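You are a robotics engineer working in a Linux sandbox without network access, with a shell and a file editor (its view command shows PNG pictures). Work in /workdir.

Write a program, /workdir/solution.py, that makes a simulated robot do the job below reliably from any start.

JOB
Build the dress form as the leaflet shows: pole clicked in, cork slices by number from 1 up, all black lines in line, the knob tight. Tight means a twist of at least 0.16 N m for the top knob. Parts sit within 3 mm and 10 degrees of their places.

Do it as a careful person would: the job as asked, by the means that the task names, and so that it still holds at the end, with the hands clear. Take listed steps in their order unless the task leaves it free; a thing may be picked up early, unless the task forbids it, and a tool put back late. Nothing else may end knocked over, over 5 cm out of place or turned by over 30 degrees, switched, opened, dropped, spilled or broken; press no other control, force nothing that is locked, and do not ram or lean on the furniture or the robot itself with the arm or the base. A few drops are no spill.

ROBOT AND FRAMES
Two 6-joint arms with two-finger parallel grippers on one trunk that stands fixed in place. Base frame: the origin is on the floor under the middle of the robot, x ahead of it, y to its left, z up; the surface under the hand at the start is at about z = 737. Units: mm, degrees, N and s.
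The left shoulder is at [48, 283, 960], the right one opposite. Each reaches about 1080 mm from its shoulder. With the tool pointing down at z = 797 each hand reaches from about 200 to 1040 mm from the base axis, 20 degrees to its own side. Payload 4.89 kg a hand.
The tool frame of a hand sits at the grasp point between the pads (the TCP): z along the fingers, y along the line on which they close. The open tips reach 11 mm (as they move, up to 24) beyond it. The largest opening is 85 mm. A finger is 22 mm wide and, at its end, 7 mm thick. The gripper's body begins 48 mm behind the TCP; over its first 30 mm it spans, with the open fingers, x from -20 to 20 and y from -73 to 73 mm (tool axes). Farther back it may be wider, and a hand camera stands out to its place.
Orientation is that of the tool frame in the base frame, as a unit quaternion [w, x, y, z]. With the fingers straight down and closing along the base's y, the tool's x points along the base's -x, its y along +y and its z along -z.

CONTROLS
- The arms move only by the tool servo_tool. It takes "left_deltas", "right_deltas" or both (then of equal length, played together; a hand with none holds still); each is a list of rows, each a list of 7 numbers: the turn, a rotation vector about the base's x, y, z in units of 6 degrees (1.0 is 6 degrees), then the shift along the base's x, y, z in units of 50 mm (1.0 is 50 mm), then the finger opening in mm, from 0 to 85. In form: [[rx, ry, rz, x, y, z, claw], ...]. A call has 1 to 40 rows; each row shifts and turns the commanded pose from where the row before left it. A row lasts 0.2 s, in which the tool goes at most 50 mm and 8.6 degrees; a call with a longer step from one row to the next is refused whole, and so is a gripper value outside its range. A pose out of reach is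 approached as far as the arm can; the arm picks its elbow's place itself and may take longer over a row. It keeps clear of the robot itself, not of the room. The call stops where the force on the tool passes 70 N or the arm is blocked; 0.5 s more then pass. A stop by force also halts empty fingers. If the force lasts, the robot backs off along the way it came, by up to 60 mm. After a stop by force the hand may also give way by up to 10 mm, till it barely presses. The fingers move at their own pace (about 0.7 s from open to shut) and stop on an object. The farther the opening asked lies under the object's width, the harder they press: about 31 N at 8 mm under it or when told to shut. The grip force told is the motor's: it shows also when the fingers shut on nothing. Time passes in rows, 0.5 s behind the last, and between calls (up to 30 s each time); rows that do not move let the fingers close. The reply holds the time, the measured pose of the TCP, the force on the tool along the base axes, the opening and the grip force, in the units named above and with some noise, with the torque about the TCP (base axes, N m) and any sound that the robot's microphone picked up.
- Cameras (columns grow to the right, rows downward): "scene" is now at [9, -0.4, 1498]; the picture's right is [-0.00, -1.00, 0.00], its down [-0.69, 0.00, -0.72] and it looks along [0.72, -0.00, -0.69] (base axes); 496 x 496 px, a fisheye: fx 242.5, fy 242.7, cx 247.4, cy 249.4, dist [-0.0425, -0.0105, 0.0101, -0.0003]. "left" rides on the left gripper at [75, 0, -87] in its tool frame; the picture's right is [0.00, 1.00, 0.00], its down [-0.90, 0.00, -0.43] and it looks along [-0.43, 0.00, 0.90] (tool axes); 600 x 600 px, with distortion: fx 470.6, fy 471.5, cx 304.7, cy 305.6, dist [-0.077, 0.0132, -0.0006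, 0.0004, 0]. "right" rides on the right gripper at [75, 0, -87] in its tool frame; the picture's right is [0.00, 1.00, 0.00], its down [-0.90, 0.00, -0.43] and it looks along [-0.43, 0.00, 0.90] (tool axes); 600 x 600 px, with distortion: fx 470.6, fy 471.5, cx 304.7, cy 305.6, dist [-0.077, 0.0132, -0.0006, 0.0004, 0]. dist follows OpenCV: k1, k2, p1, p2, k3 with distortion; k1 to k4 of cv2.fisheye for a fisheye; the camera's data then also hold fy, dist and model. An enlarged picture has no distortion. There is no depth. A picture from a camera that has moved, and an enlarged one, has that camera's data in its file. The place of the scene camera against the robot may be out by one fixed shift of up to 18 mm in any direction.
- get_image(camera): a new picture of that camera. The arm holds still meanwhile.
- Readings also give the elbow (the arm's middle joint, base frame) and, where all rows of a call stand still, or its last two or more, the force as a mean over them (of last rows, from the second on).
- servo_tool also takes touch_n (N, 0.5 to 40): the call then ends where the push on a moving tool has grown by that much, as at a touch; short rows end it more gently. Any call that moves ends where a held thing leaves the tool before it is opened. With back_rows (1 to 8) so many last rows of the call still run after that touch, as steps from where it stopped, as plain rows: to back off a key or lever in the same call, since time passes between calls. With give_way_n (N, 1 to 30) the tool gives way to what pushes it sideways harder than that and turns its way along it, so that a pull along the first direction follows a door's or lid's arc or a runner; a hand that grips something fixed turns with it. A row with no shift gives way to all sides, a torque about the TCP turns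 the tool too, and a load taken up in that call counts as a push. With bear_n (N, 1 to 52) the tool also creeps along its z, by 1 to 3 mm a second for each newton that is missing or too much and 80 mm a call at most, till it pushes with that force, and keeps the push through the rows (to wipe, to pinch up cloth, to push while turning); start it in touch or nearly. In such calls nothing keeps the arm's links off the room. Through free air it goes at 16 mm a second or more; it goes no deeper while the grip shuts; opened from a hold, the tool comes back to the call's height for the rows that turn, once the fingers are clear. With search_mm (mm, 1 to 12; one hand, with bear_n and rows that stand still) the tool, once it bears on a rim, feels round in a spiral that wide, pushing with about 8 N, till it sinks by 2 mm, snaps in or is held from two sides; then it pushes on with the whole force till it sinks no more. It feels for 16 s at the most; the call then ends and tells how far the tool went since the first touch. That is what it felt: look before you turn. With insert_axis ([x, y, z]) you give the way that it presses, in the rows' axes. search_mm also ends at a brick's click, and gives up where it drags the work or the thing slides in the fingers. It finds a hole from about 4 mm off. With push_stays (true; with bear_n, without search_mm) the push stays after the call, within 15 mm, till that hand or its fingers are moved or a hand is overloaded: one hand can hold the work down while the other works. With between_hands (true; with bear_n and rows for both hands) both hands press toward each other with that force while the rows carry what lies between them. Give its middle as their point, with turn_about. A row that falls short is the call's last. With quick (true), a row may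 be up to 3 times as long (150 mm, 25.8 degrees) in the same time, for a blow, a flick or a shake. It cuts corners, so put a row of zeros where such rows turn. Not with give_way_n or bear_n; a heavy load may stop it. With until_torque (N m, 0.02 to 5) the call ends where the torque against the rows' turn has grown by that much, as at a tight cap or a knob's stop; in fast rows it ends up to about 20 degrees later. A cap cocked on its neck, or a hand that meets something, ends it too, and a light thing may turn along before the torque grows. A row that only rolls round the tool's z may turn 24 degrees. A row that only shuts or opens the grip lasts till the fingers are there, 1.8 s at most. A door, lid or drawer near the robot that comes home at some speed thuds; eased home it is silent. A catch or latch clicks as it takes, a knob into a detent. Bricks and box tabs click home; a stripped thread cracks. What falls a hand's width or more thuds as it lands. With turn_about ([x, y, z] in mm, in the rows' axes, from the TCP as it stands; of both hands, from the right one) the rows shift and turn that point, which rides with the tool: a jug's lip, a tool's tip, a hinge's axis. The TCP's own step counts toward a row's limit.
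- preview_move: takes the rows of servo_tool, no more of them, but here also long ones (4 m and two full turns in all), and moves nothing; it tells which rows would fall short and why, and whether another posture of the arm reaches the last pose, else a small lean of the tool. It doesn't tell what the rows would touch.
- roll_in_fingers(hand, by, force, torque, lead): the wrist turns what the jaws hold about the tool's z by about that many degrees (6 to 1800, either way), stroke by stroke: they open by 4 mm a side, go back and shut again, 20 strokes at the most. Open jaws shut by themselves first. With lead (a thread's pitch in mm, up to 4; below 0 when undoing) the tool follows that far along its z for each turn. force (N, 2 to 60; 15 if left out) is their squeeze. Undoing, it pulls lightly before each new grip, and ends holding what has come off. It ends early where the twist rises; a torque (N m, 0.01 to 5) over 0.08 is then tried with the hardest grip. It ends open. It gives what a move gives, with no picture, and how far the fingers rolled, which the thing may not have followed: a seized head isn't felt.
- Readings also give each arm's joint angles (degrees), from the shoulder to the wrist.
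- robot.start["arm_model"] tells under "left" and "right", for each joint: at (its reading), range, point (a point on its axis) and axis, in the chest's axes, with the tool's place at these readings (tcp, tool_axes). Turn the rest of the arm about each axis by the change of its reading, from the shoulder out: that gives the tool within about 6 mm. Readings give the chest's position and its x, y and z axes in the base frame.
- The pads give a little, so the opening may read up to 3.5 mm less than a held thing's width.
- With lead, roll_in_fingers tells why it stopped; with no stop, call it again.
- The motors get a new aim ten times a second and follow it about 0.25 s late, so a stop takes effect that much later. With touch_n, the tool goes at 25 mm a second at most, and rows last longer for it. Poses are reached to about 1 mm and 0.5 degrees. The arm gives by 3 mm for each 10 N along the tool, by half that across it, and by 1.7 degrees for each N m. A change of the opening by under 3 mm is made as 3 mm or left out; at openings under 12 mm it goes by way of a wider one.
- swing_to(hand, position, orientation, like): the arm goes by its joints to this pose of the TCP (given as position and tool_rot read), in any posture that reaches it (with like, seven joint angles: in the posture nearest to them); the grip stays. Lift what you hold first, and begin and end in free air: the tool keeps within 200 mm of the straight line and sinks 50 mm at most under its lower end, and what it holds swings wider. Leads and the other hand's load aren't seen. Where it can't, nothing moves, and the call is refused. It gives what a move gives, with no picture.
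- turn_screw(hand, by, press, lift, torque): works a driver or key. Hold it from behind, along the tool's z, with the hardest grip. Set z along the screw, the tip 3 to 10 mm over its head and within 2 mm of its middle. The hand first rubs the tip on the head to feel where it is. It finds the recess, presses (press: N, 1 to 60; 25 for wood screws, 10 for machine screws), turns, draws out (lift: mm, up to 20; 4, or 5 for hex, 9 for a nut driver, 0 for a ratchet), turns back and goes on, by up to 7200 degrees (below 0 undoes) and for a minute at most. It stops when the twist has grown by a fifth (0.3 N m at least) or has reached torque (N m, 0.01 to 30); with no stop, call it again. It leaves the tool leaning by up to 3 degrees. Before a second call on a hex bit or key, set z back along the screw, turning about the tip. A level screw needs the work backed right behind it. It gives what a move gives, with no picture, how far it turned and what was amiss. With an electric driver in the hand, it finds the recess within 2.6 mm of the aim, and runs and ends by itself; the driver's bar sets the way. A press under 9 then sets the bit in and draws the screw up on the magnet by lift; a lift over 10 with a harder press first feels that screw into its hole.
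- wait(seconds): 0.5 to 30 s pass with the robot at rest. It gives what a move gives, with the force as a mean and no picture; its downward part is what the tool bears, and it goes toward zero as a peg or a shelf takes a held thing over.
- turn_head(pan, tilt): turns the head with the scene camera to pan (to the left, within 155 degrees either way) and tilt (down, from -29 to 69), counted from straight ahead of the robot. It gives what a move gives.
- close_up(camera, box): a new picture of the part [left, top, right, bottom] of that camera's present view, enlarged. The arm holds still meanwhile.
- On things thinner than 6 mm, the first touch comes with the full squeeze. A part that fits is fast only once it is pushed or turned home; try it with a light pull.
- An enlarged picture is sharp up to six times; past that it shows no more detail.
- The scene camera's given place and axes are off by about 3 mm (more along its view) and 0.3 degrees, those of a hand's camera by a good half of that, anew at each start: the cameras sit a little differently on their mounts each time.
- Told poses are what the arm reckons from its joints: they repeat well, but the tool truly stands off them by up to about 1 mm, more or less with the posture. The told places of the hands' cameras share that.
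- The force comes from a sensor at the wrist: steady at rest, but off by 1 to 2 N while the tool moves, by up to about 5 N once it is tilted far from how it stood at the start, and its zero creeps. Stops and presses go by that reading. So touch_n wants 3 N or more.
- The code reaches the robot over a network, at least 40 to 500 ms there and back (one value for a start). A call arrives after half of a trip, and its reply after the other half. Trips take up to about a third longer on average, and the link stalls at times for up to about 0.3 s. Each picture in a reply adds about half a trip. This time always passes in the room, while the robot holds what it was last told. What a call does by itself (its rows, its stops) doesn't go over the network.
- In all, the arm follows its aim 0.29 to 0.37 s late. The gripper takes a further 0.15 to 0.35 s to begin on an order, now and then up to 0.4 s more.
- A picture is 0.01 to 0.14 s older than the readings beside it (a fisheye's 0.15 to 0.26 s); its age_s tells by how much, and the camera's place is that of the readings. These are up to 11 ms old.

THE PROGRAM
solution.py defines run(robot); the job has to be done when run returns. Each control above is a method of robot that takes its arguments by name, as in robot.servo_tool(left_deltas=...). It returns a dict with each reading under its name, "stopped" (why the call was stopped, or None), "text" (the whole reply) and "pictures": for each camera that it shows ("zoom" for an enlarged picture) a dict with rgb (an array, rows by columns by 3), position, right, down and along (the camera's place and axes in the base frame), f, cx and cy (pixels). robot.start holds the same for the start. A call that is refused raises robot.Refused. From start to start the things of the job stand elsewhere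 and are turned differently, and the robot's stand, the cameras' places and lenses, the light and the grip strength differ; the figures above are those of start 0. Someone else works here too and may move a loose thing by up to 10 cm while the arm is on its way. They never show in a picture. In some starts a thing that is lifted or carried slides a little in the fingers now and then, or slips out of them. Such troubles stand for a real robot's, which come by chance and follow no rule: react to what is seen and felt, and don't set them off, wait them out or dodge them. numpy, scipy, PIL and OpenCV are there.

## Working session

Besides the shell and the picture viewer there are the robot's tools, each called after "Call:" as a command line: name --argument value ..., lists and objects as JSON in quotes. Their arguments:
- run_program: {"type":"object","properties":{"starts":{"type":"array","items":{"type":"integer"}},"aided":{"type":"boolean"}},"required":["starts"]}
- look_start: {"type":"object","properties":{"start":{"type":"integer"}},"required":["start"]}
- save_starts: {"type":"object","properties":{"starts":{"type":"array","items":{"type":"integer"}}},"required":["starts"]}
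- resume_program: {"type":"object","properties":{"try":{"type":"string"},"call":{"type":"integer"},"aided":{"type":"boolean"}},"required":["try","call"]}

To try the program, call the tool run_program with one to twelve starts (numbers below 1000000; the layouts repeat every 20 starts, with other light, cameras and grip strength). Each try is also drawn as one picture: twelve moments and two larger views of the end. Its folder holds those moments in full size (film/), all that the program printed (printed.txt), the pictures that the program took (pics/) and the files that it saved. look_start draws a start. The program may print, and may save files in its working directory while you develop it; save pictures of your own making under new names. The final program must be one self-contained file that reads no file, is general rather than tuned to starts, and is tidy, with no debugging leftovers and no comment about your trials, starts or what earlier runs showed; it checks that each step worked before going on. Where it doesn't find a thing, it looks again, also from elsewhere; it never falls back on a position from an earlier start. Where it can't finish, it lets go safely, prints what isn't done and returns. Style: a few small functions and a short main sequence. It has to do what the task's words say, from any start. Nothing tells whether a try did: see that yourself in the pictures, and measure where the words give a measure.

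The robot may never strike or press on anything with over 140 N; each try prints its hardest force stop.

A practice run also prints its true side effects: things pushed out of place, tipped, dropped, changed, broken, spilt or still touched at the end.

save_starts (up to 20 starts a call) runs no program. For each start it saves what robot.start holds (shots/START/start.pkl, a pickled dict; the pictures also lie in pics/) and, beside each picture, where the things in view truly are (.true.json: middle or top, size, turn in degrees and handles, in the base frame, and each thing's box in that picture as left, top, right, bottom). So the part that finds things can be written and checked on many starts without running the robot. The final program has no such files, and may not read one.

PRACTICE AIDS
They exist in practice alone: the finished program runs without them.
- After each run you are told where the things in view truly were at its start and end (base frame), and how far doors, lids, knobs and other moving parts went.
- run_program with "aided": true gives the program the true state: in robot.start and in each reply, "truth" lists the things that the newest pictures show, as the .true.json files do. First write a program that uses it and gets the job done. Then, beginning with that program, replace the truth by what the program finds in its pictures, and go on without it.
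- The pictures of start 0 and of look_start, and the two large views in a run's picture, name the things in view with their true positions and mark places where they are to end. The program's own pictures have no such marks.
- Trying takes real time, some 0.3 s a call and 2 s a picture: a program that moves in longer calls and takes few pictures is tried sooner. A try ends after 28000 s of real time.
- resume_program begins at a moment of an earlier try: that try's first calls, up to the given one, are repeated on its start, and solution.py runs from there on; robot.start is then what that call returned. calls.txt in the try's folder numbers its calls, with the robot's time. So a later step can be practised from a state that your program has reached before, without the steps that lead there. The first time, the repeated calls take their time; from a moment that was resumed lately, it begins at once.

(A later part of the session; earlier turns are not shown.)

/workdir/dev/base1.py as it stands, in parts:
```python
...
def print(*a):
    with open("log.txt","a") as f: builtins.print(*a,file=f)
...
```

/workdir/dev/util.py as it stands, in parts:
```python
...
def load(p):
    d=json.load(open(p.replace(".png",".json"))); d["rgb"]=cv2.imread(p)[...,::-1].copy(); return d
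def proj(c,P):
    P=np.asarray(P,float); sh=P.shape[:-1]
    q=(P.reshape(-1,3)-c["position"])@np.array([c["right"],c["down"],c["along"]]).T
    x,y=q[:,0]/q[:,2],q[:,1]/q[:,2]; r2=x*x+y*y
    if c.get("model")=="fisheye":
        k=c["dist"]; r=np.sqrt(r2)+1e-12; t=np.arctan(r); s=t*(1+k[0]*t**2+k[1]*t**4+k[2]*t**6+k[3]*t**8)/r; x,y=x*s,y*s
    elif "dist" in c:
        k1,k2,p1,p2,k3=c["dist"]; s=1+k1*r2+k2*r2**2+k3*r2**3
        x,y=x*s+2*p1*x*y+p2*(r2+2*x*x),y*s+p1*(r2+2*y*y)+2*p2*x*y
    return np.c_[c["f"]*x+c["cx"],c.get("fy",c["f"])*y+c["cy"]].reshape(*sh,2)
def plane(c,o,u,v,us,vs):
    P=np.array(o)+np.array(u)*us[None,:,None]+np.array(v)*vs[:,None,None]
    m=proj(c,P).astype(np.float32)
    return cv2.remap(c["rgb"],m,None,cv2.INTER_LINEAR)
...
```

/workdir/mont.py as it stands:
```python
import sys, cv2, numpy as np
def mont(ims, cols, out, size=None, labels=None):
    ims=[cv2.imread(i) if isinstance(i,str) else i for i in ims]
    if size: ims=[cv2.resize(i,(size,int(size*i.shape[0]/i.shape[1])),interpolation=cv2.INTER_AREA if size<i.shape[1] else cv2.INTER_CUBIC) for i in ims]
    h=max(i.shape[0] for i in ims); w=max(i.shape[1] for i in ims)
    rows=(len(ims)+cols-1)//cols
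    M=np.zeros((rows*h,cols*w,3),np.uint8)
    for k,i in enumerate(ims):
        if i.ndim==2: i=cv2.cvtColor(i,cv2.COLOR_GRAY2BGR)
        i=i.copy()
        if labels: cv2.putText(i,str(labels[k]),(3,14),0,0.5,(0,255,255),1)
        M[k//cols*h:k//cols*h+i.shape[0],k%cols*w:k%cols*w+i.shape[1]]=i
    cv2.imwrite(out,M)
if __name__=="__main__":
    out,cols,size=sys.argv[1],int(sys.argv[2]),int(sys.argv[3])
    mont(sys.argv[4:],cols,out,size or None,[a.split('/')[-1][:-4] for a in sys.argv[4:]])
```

View /tmp/a.png

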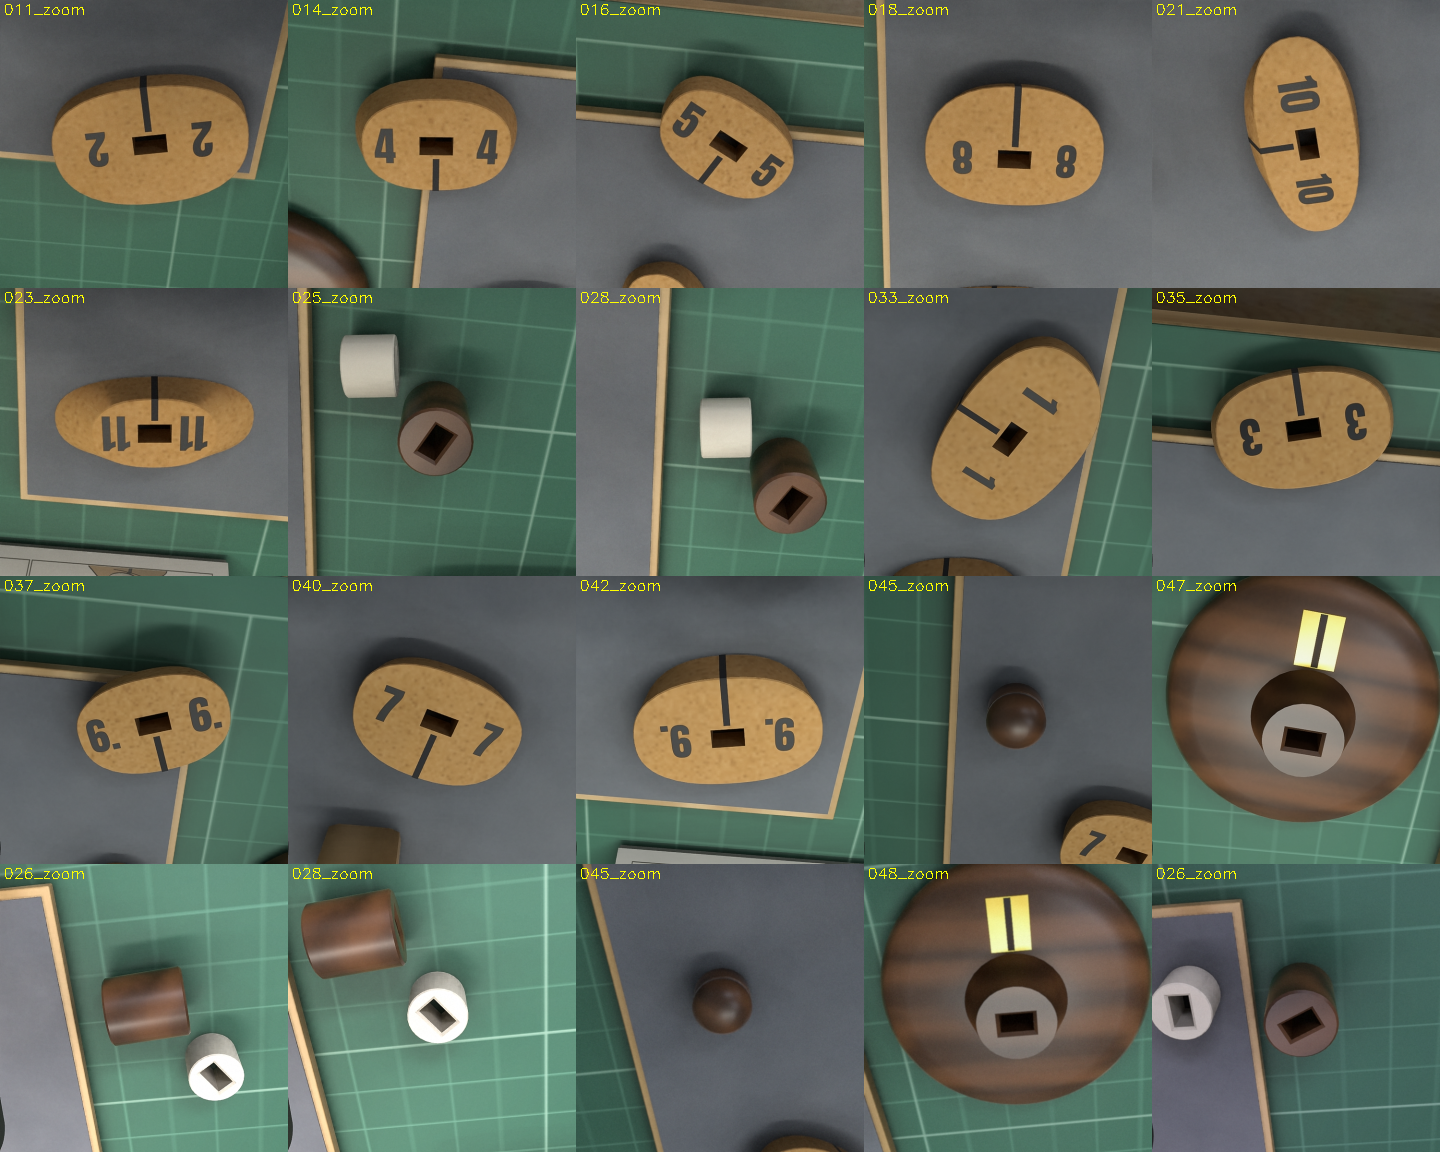

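```bash
cd /workdir && ls runs/006_start0/pics/*.png runs/005_start0/pics/*.png | tr '\n' ' '; python3 mont.py /tmp/a.png 4 360 $(ls runs/006_start0/pics/*.png | tail -n +4 | head -8)  $(ls runs/008_start0/pics/0{4[4-9],5?,6[01]}*.png | head -4)
```

```text
runs/005_start0/pics/000_left.png runs/005_start0/pics/000_right.png runs/005_start0/pics/000_scene.png runs/005_start0/pics/002_zoom.png runs/005_start0/pics/004_zoom.png runs/005_start0/pics/009_zoom.png runs/005_start0/pics/012_zoom.png runs/005_start0/pics/014_zoom.png runs/005_start0/pics/016_zoom.png runs/005_start0/pics/030_zoom.png runs/005_start0/pics/034_zoom.png runs/006_start0/pics/000_left.png runs/006_start0/pics/000_right.png runs/006_start0/pics/000_scene.png runs/006_start0/pics/031_zoom.png runs/006_start0/pics/033_scene.png 
```

View /tmp/a.png

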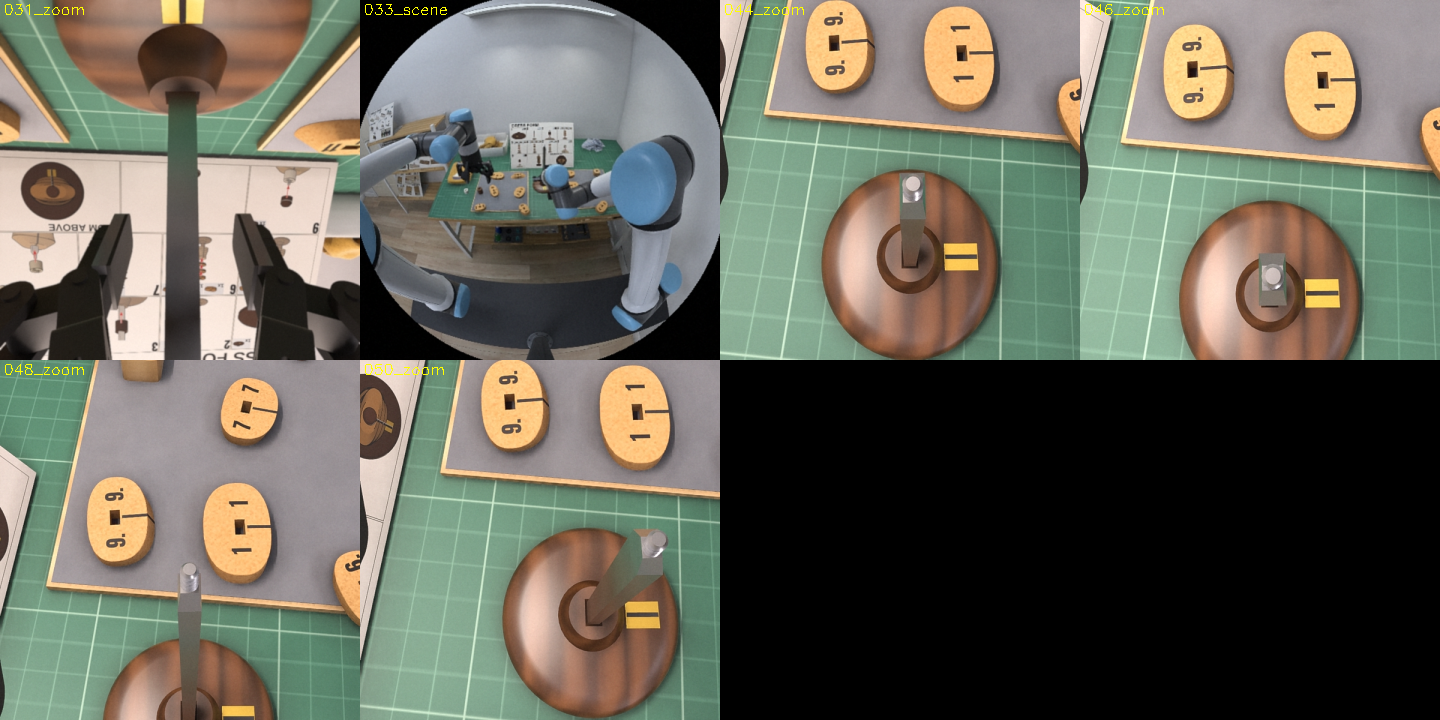

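```bash
cd /workdir && python3 mont.py /tmp/a.png 3 480 $(ls runs/005_start0/pics/*_zoom.png | head -6); grep -n "def run" -A40 runs/005_start0/solution.py | head -60
```

```text
58:def run(robot):
59-    T=things(robot.start)
60-    L,R=Hand(robot,"left"),Hand(robot,"right")
61-    c,yaw,_=T["pole"]; f,fy,_=T["foot"]
62-    tilt=-45
63-    hold=np.array([0,0,6.])
64-    def at(p,yaw):
65-        q=P(p,yaw+270,tilt); q[:3]-=rot(q).apply(hold); return q
66-    g=at(c+[0,0,-134+100],yaw)
67-    back=rz(yaw+270).apply([1,0,0])
68-    R.move(g+[*(back*110+Z*60),0,0,0],50); zoom(robot,"right",1)
69-    R.move(g+[*back*60,0,0,0]); zoom(robot,"right",1)
70-    R.move(g,step=15)
71-    r=R.move(claw=0,still=1);print(things(r).get("pole"))
72-    r=R.move(up(g,60),step=10);print(things(r).get("pole"))
73-    r=zoom(robot,"right",1);print(things(r).get("pole"))
74-    h=at(f+[0,0,20+100],fy)
75-    R.move(up(h,30)); r=zoom(robot,"right",1);T=things(r);print(T.get("pole"),T.get("foot"))
76-    R.move(up(h,4)); r=zoom(robot,"right",3,(300,100));T=things(r);print(T.get("pole"),T.get("foot"))
77-    R.move(up(h,-35),step=2,touch_n=4); r=zoom(robot,"right",1);T=things(r);print(T.get("pole"),T.get("foot"))
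78-    z=R.R.apply(Z); d=-(.15*Z+.15*z*(z@Z))
79-    for i in range(10):
80-        r=R.r=robot.servo_tool(right_deltas=[[0,0,0,*map(float,d*5/50),0]]+[[0]*7]*2); R.log("push",time.time()); print(things(r).get("pole"))
81-    r=zoom(robot,"right",1);T=things(r);print(T.get("pole"),T.get("foot"))
82-    R.r=robot.servo_tool(right_deltas=[[0,0,0,*map(float,-d*40/50),0]]+[[0]*7]*2); R.log("ease",time.time())
83-    R.move(claw=50)
84-    r=zoom(robot,"right",1);T=things(r);print(T.get("pole"),T.get("foot"))
```

View /tmp/a.png

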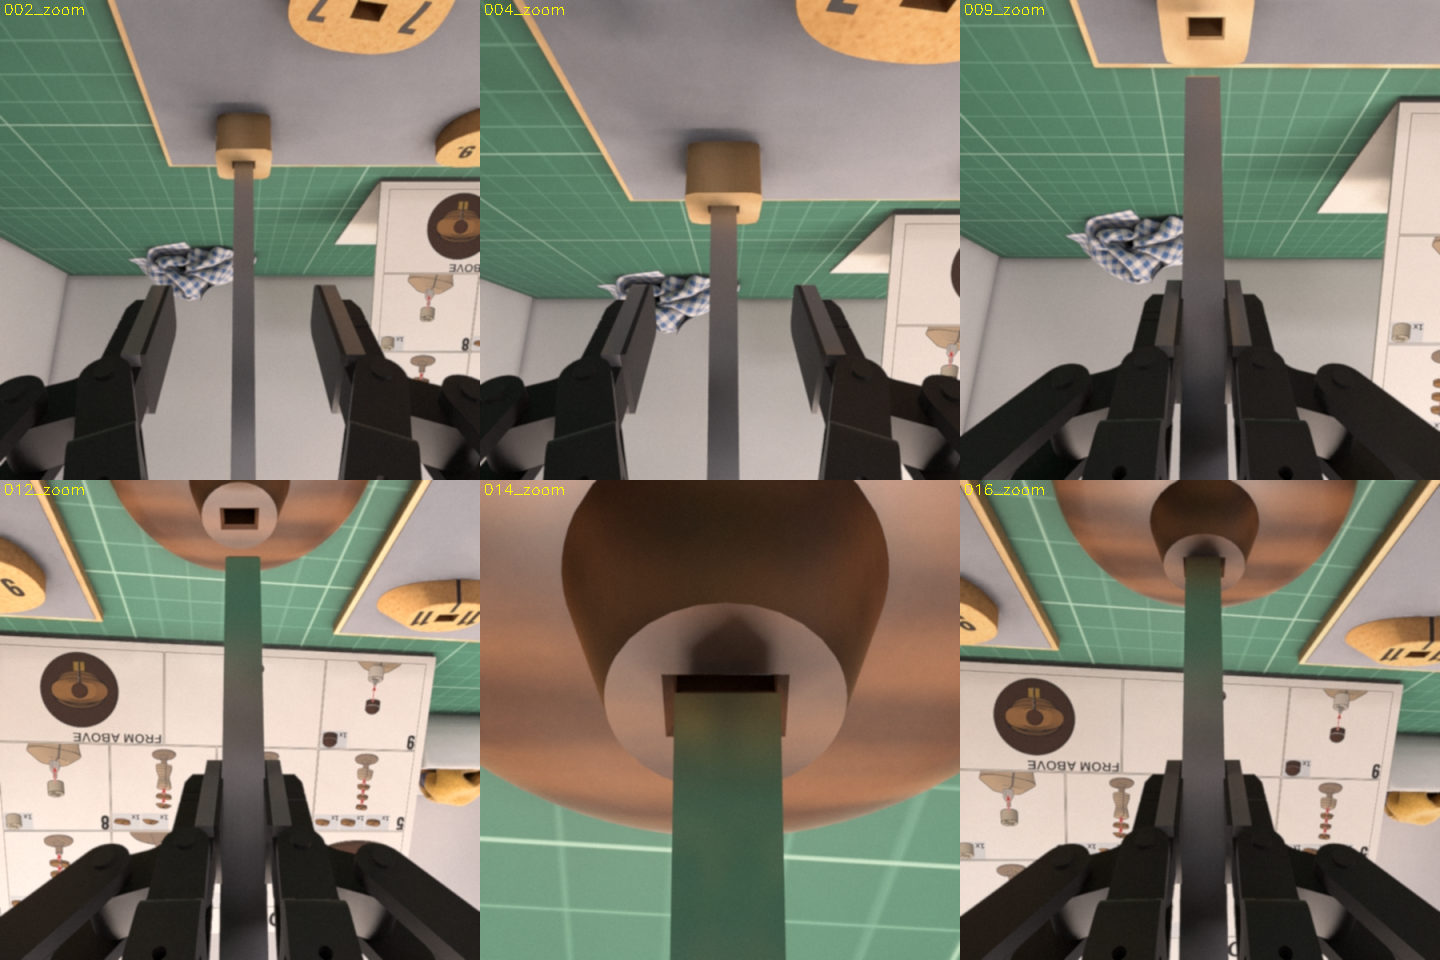

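```bash
cd /workdir && cat > dev/meas1.py <<'E'
import sys; sys.path[:0]=["dev","."]
from util import *; import glob
from mont import mont
SIZES=[(92,58),(90,58),(86,56),(76,50),(65,44),(68,46),(75,53),(79,57),(84,57),(93,52),(93,42)]
def truth(d):
    T={}
    for t in json.load(open(d+"/truth.json")):
        n=t["name"].split()[-1]
        if n=="slice": n=SIZES.index(tuple(int(v) for v in t["size"][:2]))+1
        T[{"piece":"neck"}.get(n,n)]=(np.array(t["centre"],float),t["yaw"],t["tilt"])
    return T
def views(d):
    o=json.load(open(d+"/order.json")); f=sorted(glob.glob(d+"/pics/*_zoom.png"))[-len(o):]
    V={}
    for n,p in zip(o,f): V.setdefault(n,[]).append(load(p))
    return V
if __name__=="__main__":
  d="runs/010_start0"; T=truth(d); V=views(d)
  us=np.arange(-50,50,.1)+.05; vs=-(np.arange(-36,36,.1)+.05)
  out={}
  for n in range(1,12):
    c,yaw,tl=T[n]; o=c+[0,0,8]
    def rect(v):
        a=np.radians(yaw); return plane(v,o,[np.cos(a),np.sin(a),0],[-np.sin(a),np.cos(a),0],us,vs).astype(np.float32)
    base=np.array(V[n][1]["position"])-V[n][0]["position"]
    for it in range(5):
        a=np.radians(yaw); U=np.array([np.cos(a),np.sin(a),0]); W=np.array([-np.sin(a),np.cos(a),0])
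        A,B=[rect(v) for v in V[n]]
        if np.linalg.norm(base)>25:
            M=np.eye(2,3,dtype=np.float32); s=np.s_[280:440,250:750]
            fa,fb=[np.clip(cv2.GaussianBlur(x[...,0]-x[...,2],(0,0),3)[s],40,90) for x in (A,B)]
            _,M=cv2.findTransformECC(fa,fb,M,cv2.MOTION_TRANSLATION)
            sh=(M[0,2]*U-M[1,2]*W)*.1
            o[2]-=sh@base/(base@base)*(V[n][0]["position"][2]-o[2])
        f=(A[...,0]-A[...,2]+B[...,0]-B[...,2])/2
        top=np.median(f[200:300,450:550]) if n!=11 else np.median(f[270:300,450:550])
        m=(f<top*.55).astype(np.uint8)
        k,lab,st,cen=cv2.connectedComponentsWithStats(m)
        ok=[i for i in range(1,k) if 1500<st[i,4]<20000]
        slot=min([i for i in ok if st[i,4]>9000],key=lambda i:np.hypot(*(cen[i]-[500,360])))
        line=min(ok,key=lambda i:np.hypot(*(cen[i]-cen[slot]-[0,130])))
        L=[i for i in ok if cen[i][0]<cen[slot][0]-80 and abs(cen[i][1]-cen[slot][1])<60 and abs(cen[i][0]-500)<330]; R=[i for i in ok if cen[i][0]>cen[slot][0]+80 and abs(cen[i][1]-cen[slot][1])<60 and abs(cen[i][0]-500)<330]
        dd=cen[R].mean(0)-cen[L].mean(0)
        o=o+U*(cen[slot][0]-499.5)*.1-W*(cen[slot][1]-359.5)*.1
        yaw-=np.degrees(np.arctan2(dd[1],dd[0]))
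    bx=lambda I:((min(st[i,0] for i in I)-500)/10,(max(st[i,0]+st[i,2] for i in I)-500)/10,(360-max(st[i,1]+st[i,3] for i in I))/10,(360-min(st[i,1] for i in I))/10)
    print(n,tl,"base",np.linalg.norm(base).round(),(o-c).round(1),round(yaw-T[n][1],1),"slot",st[slot,2:4]/10,"line",np.array(bx([line])),"L",np.array(bx(L)),"R",np.array(bx(R)))
    out[n]=(A+B)/2
  pickle.dump(out,open("dev/tops.pkl","wb"))
  ims=[cv2.resize(out[n],(480,346),interpolation=cv2.INTER_AREA).astype(np.uint8)[...,::-1] for n in out]+[np.zeros((346,480,3),np.uint8)]
  cv2.imwrite("/tmp/a.png",np.vstack([np.hstack(ims[i:i+3]) for i in range(0,12,3)]))
E
python3 dev/meas1.py
```

```text
1 0 base 48.0 [-1.8 -2.1  9.7] 0.1 slot [14.5  8.6] line [-7.3  7.2 -4.3  4.3] L [-25.9 -20.6  -8.3   8.2] R [20.  25.4 -8.3  8.2]
2 0 base 50.0 [-3.7  1.5  6.2] 0.0 slot [14.8  8.6] line [-7.4  7.4 -4.3  4.3] L [-27.3 -18.5  -8.3   8.3] R [18.9 27.5 -8.3  8.2]
3 14 base 49.0 [-0.2 -0.1  9.6] 2.3 slot [14.6  8.6] line [-7.3  7.3 -4.3  4.3] L [-28.3 -19.1  -8.5   8.4] R [18.7 26.9 -8.2  8.1]
4 0 base 50.0 [-0.8  1.6  5.3] -0.6 slot [14.9  8.9] line [-7.5  7.4 -4.5  4.4] L [-27.3 -18.2  -8.4   8.3] R [17.8 27.2 -8.5  8.4]
5 0 base 50.0 [-1.2  1.   6.8] -0.1 slot [14.6  8.5] line [-7.3  7.3 -4.3  4.2] L [-25.  -16.6  -8.2   8. ] R [16.8 25.3 -8.2  8.1]
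6 0 base 50.0 [ 2.4 -1.   9.9] -0.3 slot [14.7  8.7] line [-7.3  7.4 -4.3  4.4] L [-29.3 -20.6  -8.3   8.2] R [16.7 25.2 -8.1  8.1]
7 0 base 53.0 [ 3.2 -1.9  9.7] 0.2 slot [14.6  8.6] line [-7.3  7.3 -4.3  4.3] L [-27.  -18.8  -8.2   8.3] R [19.  27.2 -8.3  8.3]
8 0 base 52.0 [-2.8 -3.9  5.1] -0.6 slot [14.8  8.8] line [-7.4  7.4 -4.4  4.4] L [-27.2 -19.   -8.2   8. ] R [18.9 27.2 -8.2  8.1]/workdir/dev/meas1.py:43: RuntimeWarning: Mean of empty slice.
  dd=cen[R].mean(0)-cen[L].mean(0)
numpy/_core/_methods.py:136: RuntimeWarning: invalid value encountered in divide
  ret = um.true_divide(
Traceback (most recent call last):
  File "/workdir/dev/meas1.py", line 40, in <module>
    slot=min([i for i in ok if st[i,4]>9000],key=lambda i:np.hypot(*(cen[i]-[500,360])))
ValueError: min() iterable argument is empty
```

View /tmp/a.png

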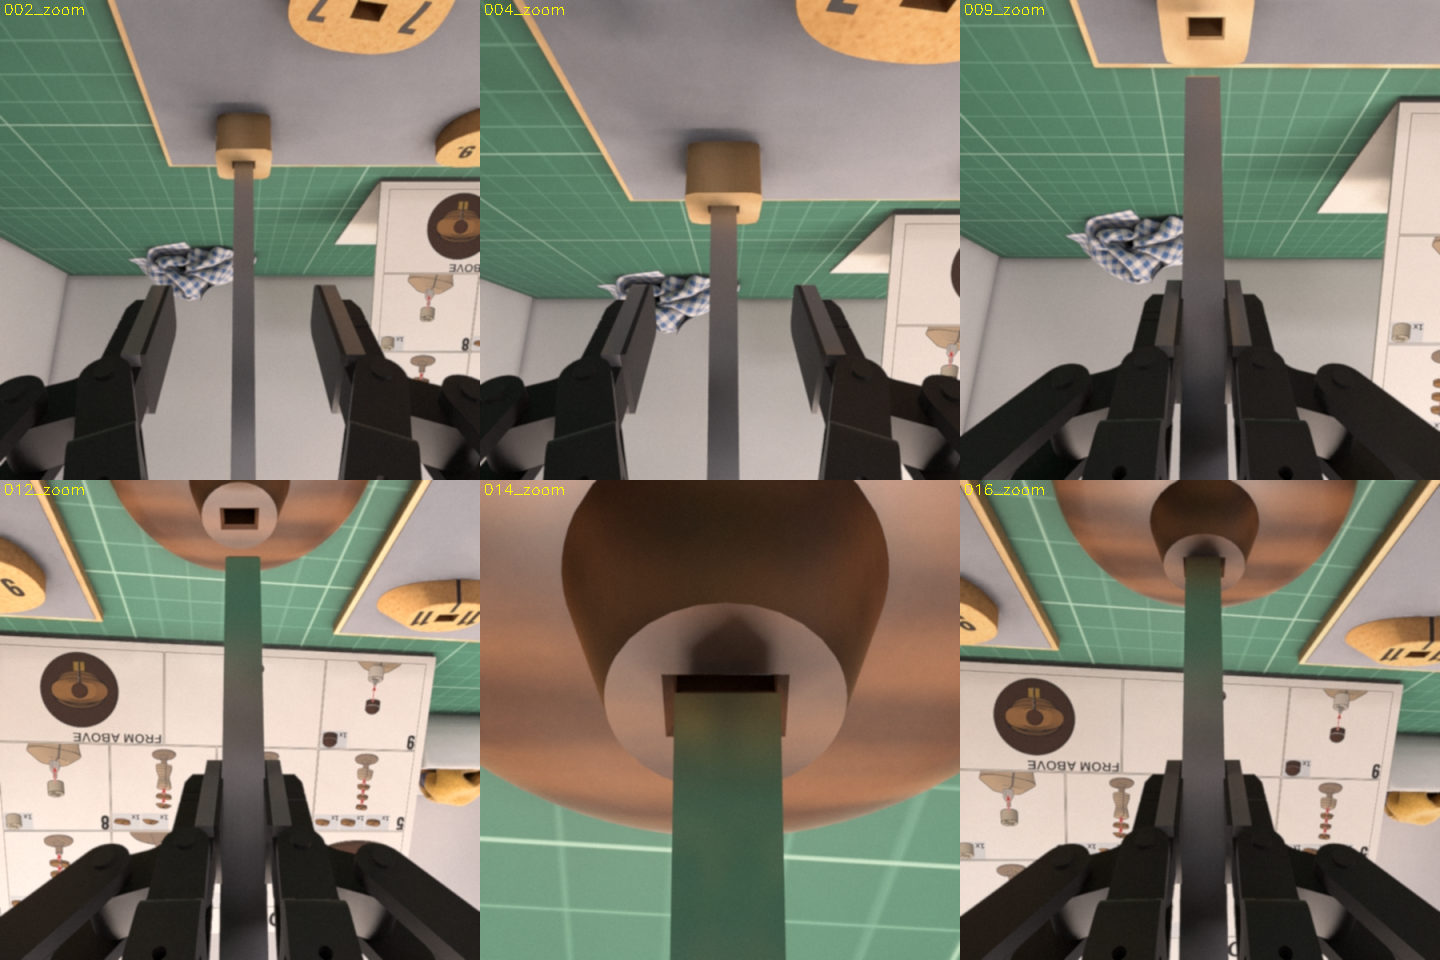

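```bash
cd /workdir && python3 - <<'E'
s=open("dev/meas1.py").read()
s=s.replace('''    c,yaw,tl=T[n]; o=c+[0,0,8]
''','''    if n in (3,9,11):
        e="runs/010_start4"; T[n]=truth(e)[n]; V[n]=views(e)[n]*2
    c,yaw,tl=T[n]; o=c+[0,0,8]
''').replace("abs(cen[i][1]-cen[slot][1])<60","abs(cen[i][1]-cen[slot][1])<50").replace("line=min(ok,","line=min([i for i in range(1,k) if i!=slot],").replace("k,lab,st,cen=","m[500:]=0; k,lab,st,cen=")
open("dev/meas1.py","w").write(s)
E
python3 dev/meas1.py
```

```text
1 0 base 48.0 [-1.8 -2.1  9.7] 0.1 slot [14.5  8.6] line [ -1.5   1.4 -14.   -6.2] L [-25.9 -20.6  -8.3   8.2] R [20.  25.4 -8.3  8.2]
2 0 base 50.0 [-3.7  1.5  6.2] 0.0 slot [14.8  8.6] line [ -1.4   1.4 -14.   -6.2] L [-27.3 -18.5  -8.3   8.3] R [18.9 27.5 -8.3  8.2]
3 17 base 0.0 [-5.3  0.2  8. ] 0.4 slot [15.1  9.6] line [ -1.8   1.4 -14.   -6.6] L [-27.5 -18.9  -8.8   9.1] R [18.9 28.2 -8.9  9.2]
4 0 base 50.0 [-0.8  1.6  5.3] -0.6 slot [14.9  8.9] line [ -1.7   1.5 -14.   -6.1] L [-27.3 -18.2  -8.4   8.3] R [17.8 27.2 -8.5  8.4]
5 0 base 50.0 [-1.2  1.   6.8] -0.1 slot [14.6  8.5] line [ -1.4   1.4 -14.   -6.3] L [-25.  -16.6  -8.2   8. ] R [16.8 25.3 -8.2  8.1]
6 0 base 50.0 [ 2.4 -1.   9.9] -0.3 slot [14.7  8.7] line [ -1.5   1.7 -14.   -6. ] L [-29.3 -20.6  -8.3   8.2] R [16.7 25.2 -8.1  8.1]
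7 0 base 53.0 [ 3.2 -1.9  9.7] 0.2 slot [14.6  8.6] line [ -1.5   1.5 -14.   -6.1] L [-27.  -18.8  -8.2   8.3] R [19.  27.2 -8.3  8.3]
8 0 base 52.0 [-2.8 -3.9  5.1] -0.6 slot [14.8  8.8] line [ -1.5   1.5 -14.   -6.2] L [-27.2 -19.   -8.2   8. ] R [18.9 27.2 -8.2  8.1]
9 0 base 0.0 [3.9 1.5 8. ] -0.1 slot [14.9  8.7] line [ -1.5   1.7 -14.   -6. ] L [-29.8 -21.1  -8.2   8.6] R [17.1 25.8 -8.2  8.6]
10 0 base 51.0 [-1.8  2.7  5.6] -0.2 slot [14.8  8.6] line [ -1.5   1.5 -14.   -6.2] L [-30.5 -15.7  -8.2   8.1] R [15.6 30.4 -8.2  8. ]
11 0 base 0.0 [-0.4 -0.8  8. ] 0.3 slot [14.4  8.5] line [ -1.4   1.5 -14.   -5.9] L [-23.  -11.1  -8.1   8.5] R [10.8 22.8 -8.1  8.5]
```

View /tmp/a.png

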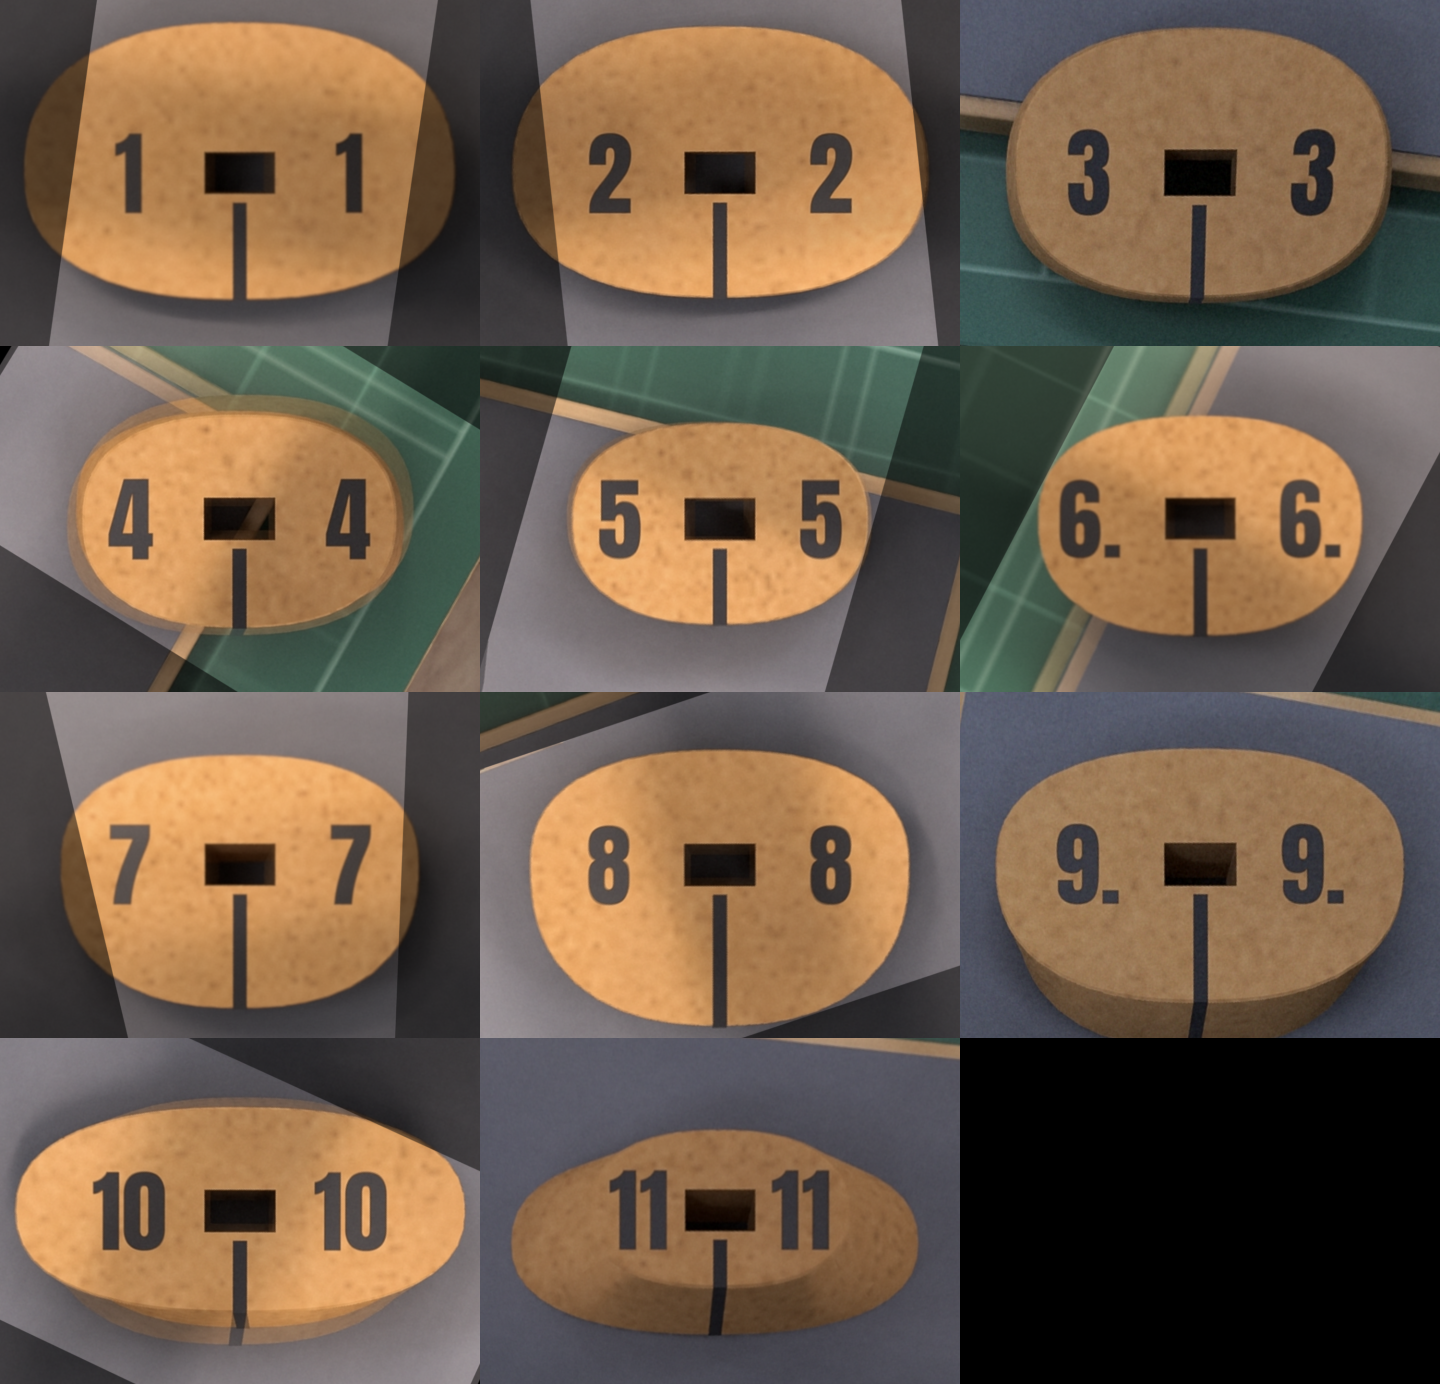

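```bash
cd /workdir && cat > dev/meas2.py <<'E'
import sys; sys.path[:0]=["dev","."]
from util import *
from scipy.optimize import least_squares
O=pickle.load(open("dev/tops.pkl","rb"))
G={}
for n in range(1,12):
    f=O[n][...,0]-O[n][...,2]
    f=cv2.GaussianBlur(f,(0,0),1.0)
    top=cv2.GaussianBlur(cv2.morphologyEx(cv2.GaussianBlur(f,(0,0),4),cv2.MORPH_CLOSE,np.ones((101,101))),(0,0),10)
    m=(f<top*.5).astype(np.uint8); m[:260]=0;m[460:]=0
    k,lab,st,cen=cv2.connectedComponentsWithStats(m)
    I=sorted([i for i in range(1,k) if st[i,4]>400 and 90<abs(cen[i][0]-500)<300],key=lambda i:cen[i][0])
    print(n,[(round((st[i,0]-500)/10,1),st[i,2]/10,(360-st[i,1]-st[i,3])/10,st[i,3]/10) for i in I].__repr__().replace("np.float64",""))
    txt=str(n)+"."*(n in(6,9))
    for ch,i in zip(txt*2,I):
        x,y,w,h=st[i,:4]; G.setdefault(ch,[]).append((lab[y:y+h,x:x+w]==i).astype(np.float32))
W={"0":84,"1":53,"2":86,"3":84,"4":90,"5":85,"6":85,"7":82,"8":83,"9":85,".":31}
H={"1":163,"4":163,"7":163,"5":164,"2":165,".":30}
vis=np.zeros((400,1400),np.uint8)
for j,ch in enumerate(sorted(G)):
    h=H.get(ch,166)
    g=np.mean([cv2.resize(x,(W[ch]*4,h*4)) for x in G[ch]],0); g=cv2.GaussianBlur(np.pad(g,20),(0,0),2)
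    cs,_=cv2.findContours((g>.45).astype(np.uint8),cv2.RETR_CCOMP,cv2.CHAIN_APPROX_NONE)
    out=[]
    for c in cs:
        if len(c)<80: continue
        c=c[:,0].astype(float); p=cv2.approxPolyDP(c.astype(np.float32),17,True)[:,0].astype(float)
        def res(v):
            a=v.reshape(-1,2); d=np.roll(a,-1,0)-a; q=c[::4,None]-a
            t=np.clip((q*d).sum(2)/(d*d).sum(1),0,1); return np.r_[np.linalg.norm(q-t[...,None]*d,axis=2).min(1),.1*(v-p.ravel())]
        r=least_squares(res,p.ravel()); p=r.x.reshape(-1,2)
        bottom={".":-81.5,"5":-83,"2":-81.5}.get(ch,-h/2)
        q=np.c_[(p[:,0]-19.5)/8,((h*4-(p[:,1]-19.5))/4+bottom)/2+42].round().astype(int)
        out.append(" ".join(f"{x},{y}" for x,y in q)); cv2.polylines(vis,[(q*[2.5,-2.5]+[10+j*125,300]).astype(np.int32)],True,255)
    print(f'    "{ch}": "{"/".join(out)}",')
cv2.imwrite("/tmp/a.png",vis)
E
python3 dev/meas2.py
```

```text
1 [((-25.9), (5.3), (-8.2), (16.3)), ((20.1), (5.3), (-8.2), (16.3))]
2 [((-27.2), (8.6), (-8.3), (16.5)), ((18.9), (8.6), (-8.3), (16.5))]
3 [((-27.5), (8.6), (-8.8), (17.9)), ((18.9), (9.2), (-8.9), (18.0))]
4 [((-27.3), (9.1), (-8.4), (16.7)), ((18.0), (9.0), (-8.3), (16.6))]
5 [((-25.1), (8.5), (-8.2), (16.2)), ((16.8), (8.5), (-8.2), (16.2))]
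6 [((-29.1), (8.3), (-8.1), (16.2)), ((-19.8), (3.0), (-7.9), (2.4)), ((16.8), (8.3), (-8.0), (16.1)), ((26.1), (3.0), (-7.9), (2.5))]
7 [((-27.0), (8.1), (-8.1), (16.4)), ((19.0), (8.1), (-8.1), (16.4))]
8 [((-27.3), (8.3), (-8.2), (16.3)), ((18.9), (8.3), (-8.2), (16.3))]
9 [((-29.8), (8.7), (-8.2), (16.7)), ((-20.3), (3.3), (-8.1), (2.8)), ((17.1), (8.7), (-8.1), (16.7)), ((26.6), (3.3), (-8.0), (2.8))]
10 [((-30.5), (5.2), (-8.1), (16.1)), ((-24.1), (8.4), (-8.2), (16.3)), ((15.6), (5.3), (-8.1), (16.1)), ((22.0), (8.5), (-8.3), (16.3))]
11 [((-22.9), (5.4), (-8.0), (16.4)), ((-16.5), (5.4), (-8.0), (16.4)), ((10.9), (5.4), (-8.0), (16.4)), ((17.3), (5.4), (-8.0), (16.4))]
    ".": "0,16 0,1 15,1 15,16",
    "0": "18,84 7,80 0,68 0,15 7,4 21,0 35,4 42,15 42,61 40,73 33,82/20,70 25,67 25,19 21,14 16,18 16,65",
    "1": "16,83 0,71 0,61 10,63 10,1 26,1 26,80 25,83",
    "2": "12,84 2,74 -1,52 16,52 17,66 21,69 26,67 26,56 23,46 2,18 0,1 42,1 42,16 19,16 42,48 43,71 32,83",
    "3": "25,84 10,81 2,74 0,59 16,59 21,70 26,63 25,56 18,52 17,40 23,37 25,30 23,15 17,16 16,32 0,31 2,8 14,0 33,3 41,14 41,36 36,46 41,54 42,69 38,79",
    "4": "16,82 0,27 0,14 24,14 25,1 40,1 41,13 45,16 45,26 41,29 41,83/24,71 25,27 14,27",
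    "5": "2,82 2,40 15,40 19,47 25,46 26,25 25,17 21,15 17,18 15,31 0,31 1,11 10,2 27,0 37,6 42,18 42,45 36,57 26,61 17,57 17,68 40,68 40,82",
    "6": "20,84 7,80 1,67 0,24 2,11 8,3 21,0 35,3 42,16 42,40 34,51 16,50 16,68 24,71 28,60 41,60 41,74 34,81/21,39 26,35 26,18 22,14 16,17 16,34",
    "7": "41,83 0,83 0,69 24,69 8,27 3,1 21,1 26,30 41,68",
    "8": "19,84 5,80 0,70 0,56 5,47 0,38 0,16 8,3 24,0 35,4 41,16 41,39 36,47 41,55 41,71 35,81/21,40 26,36 26,19 21,15 16,19 16,37/22,71 27,61 19,51 15,64",
    "9": "20,84 9,81 2,72 0,53 3,38 12,32 26,35 26,18 22,15 18,16 16,25 1,25 2,11 8,3 20,0 35,3 42,16 43,58 40,75 32,82/18,69 25,67 26,50 20,46 17,52",
```

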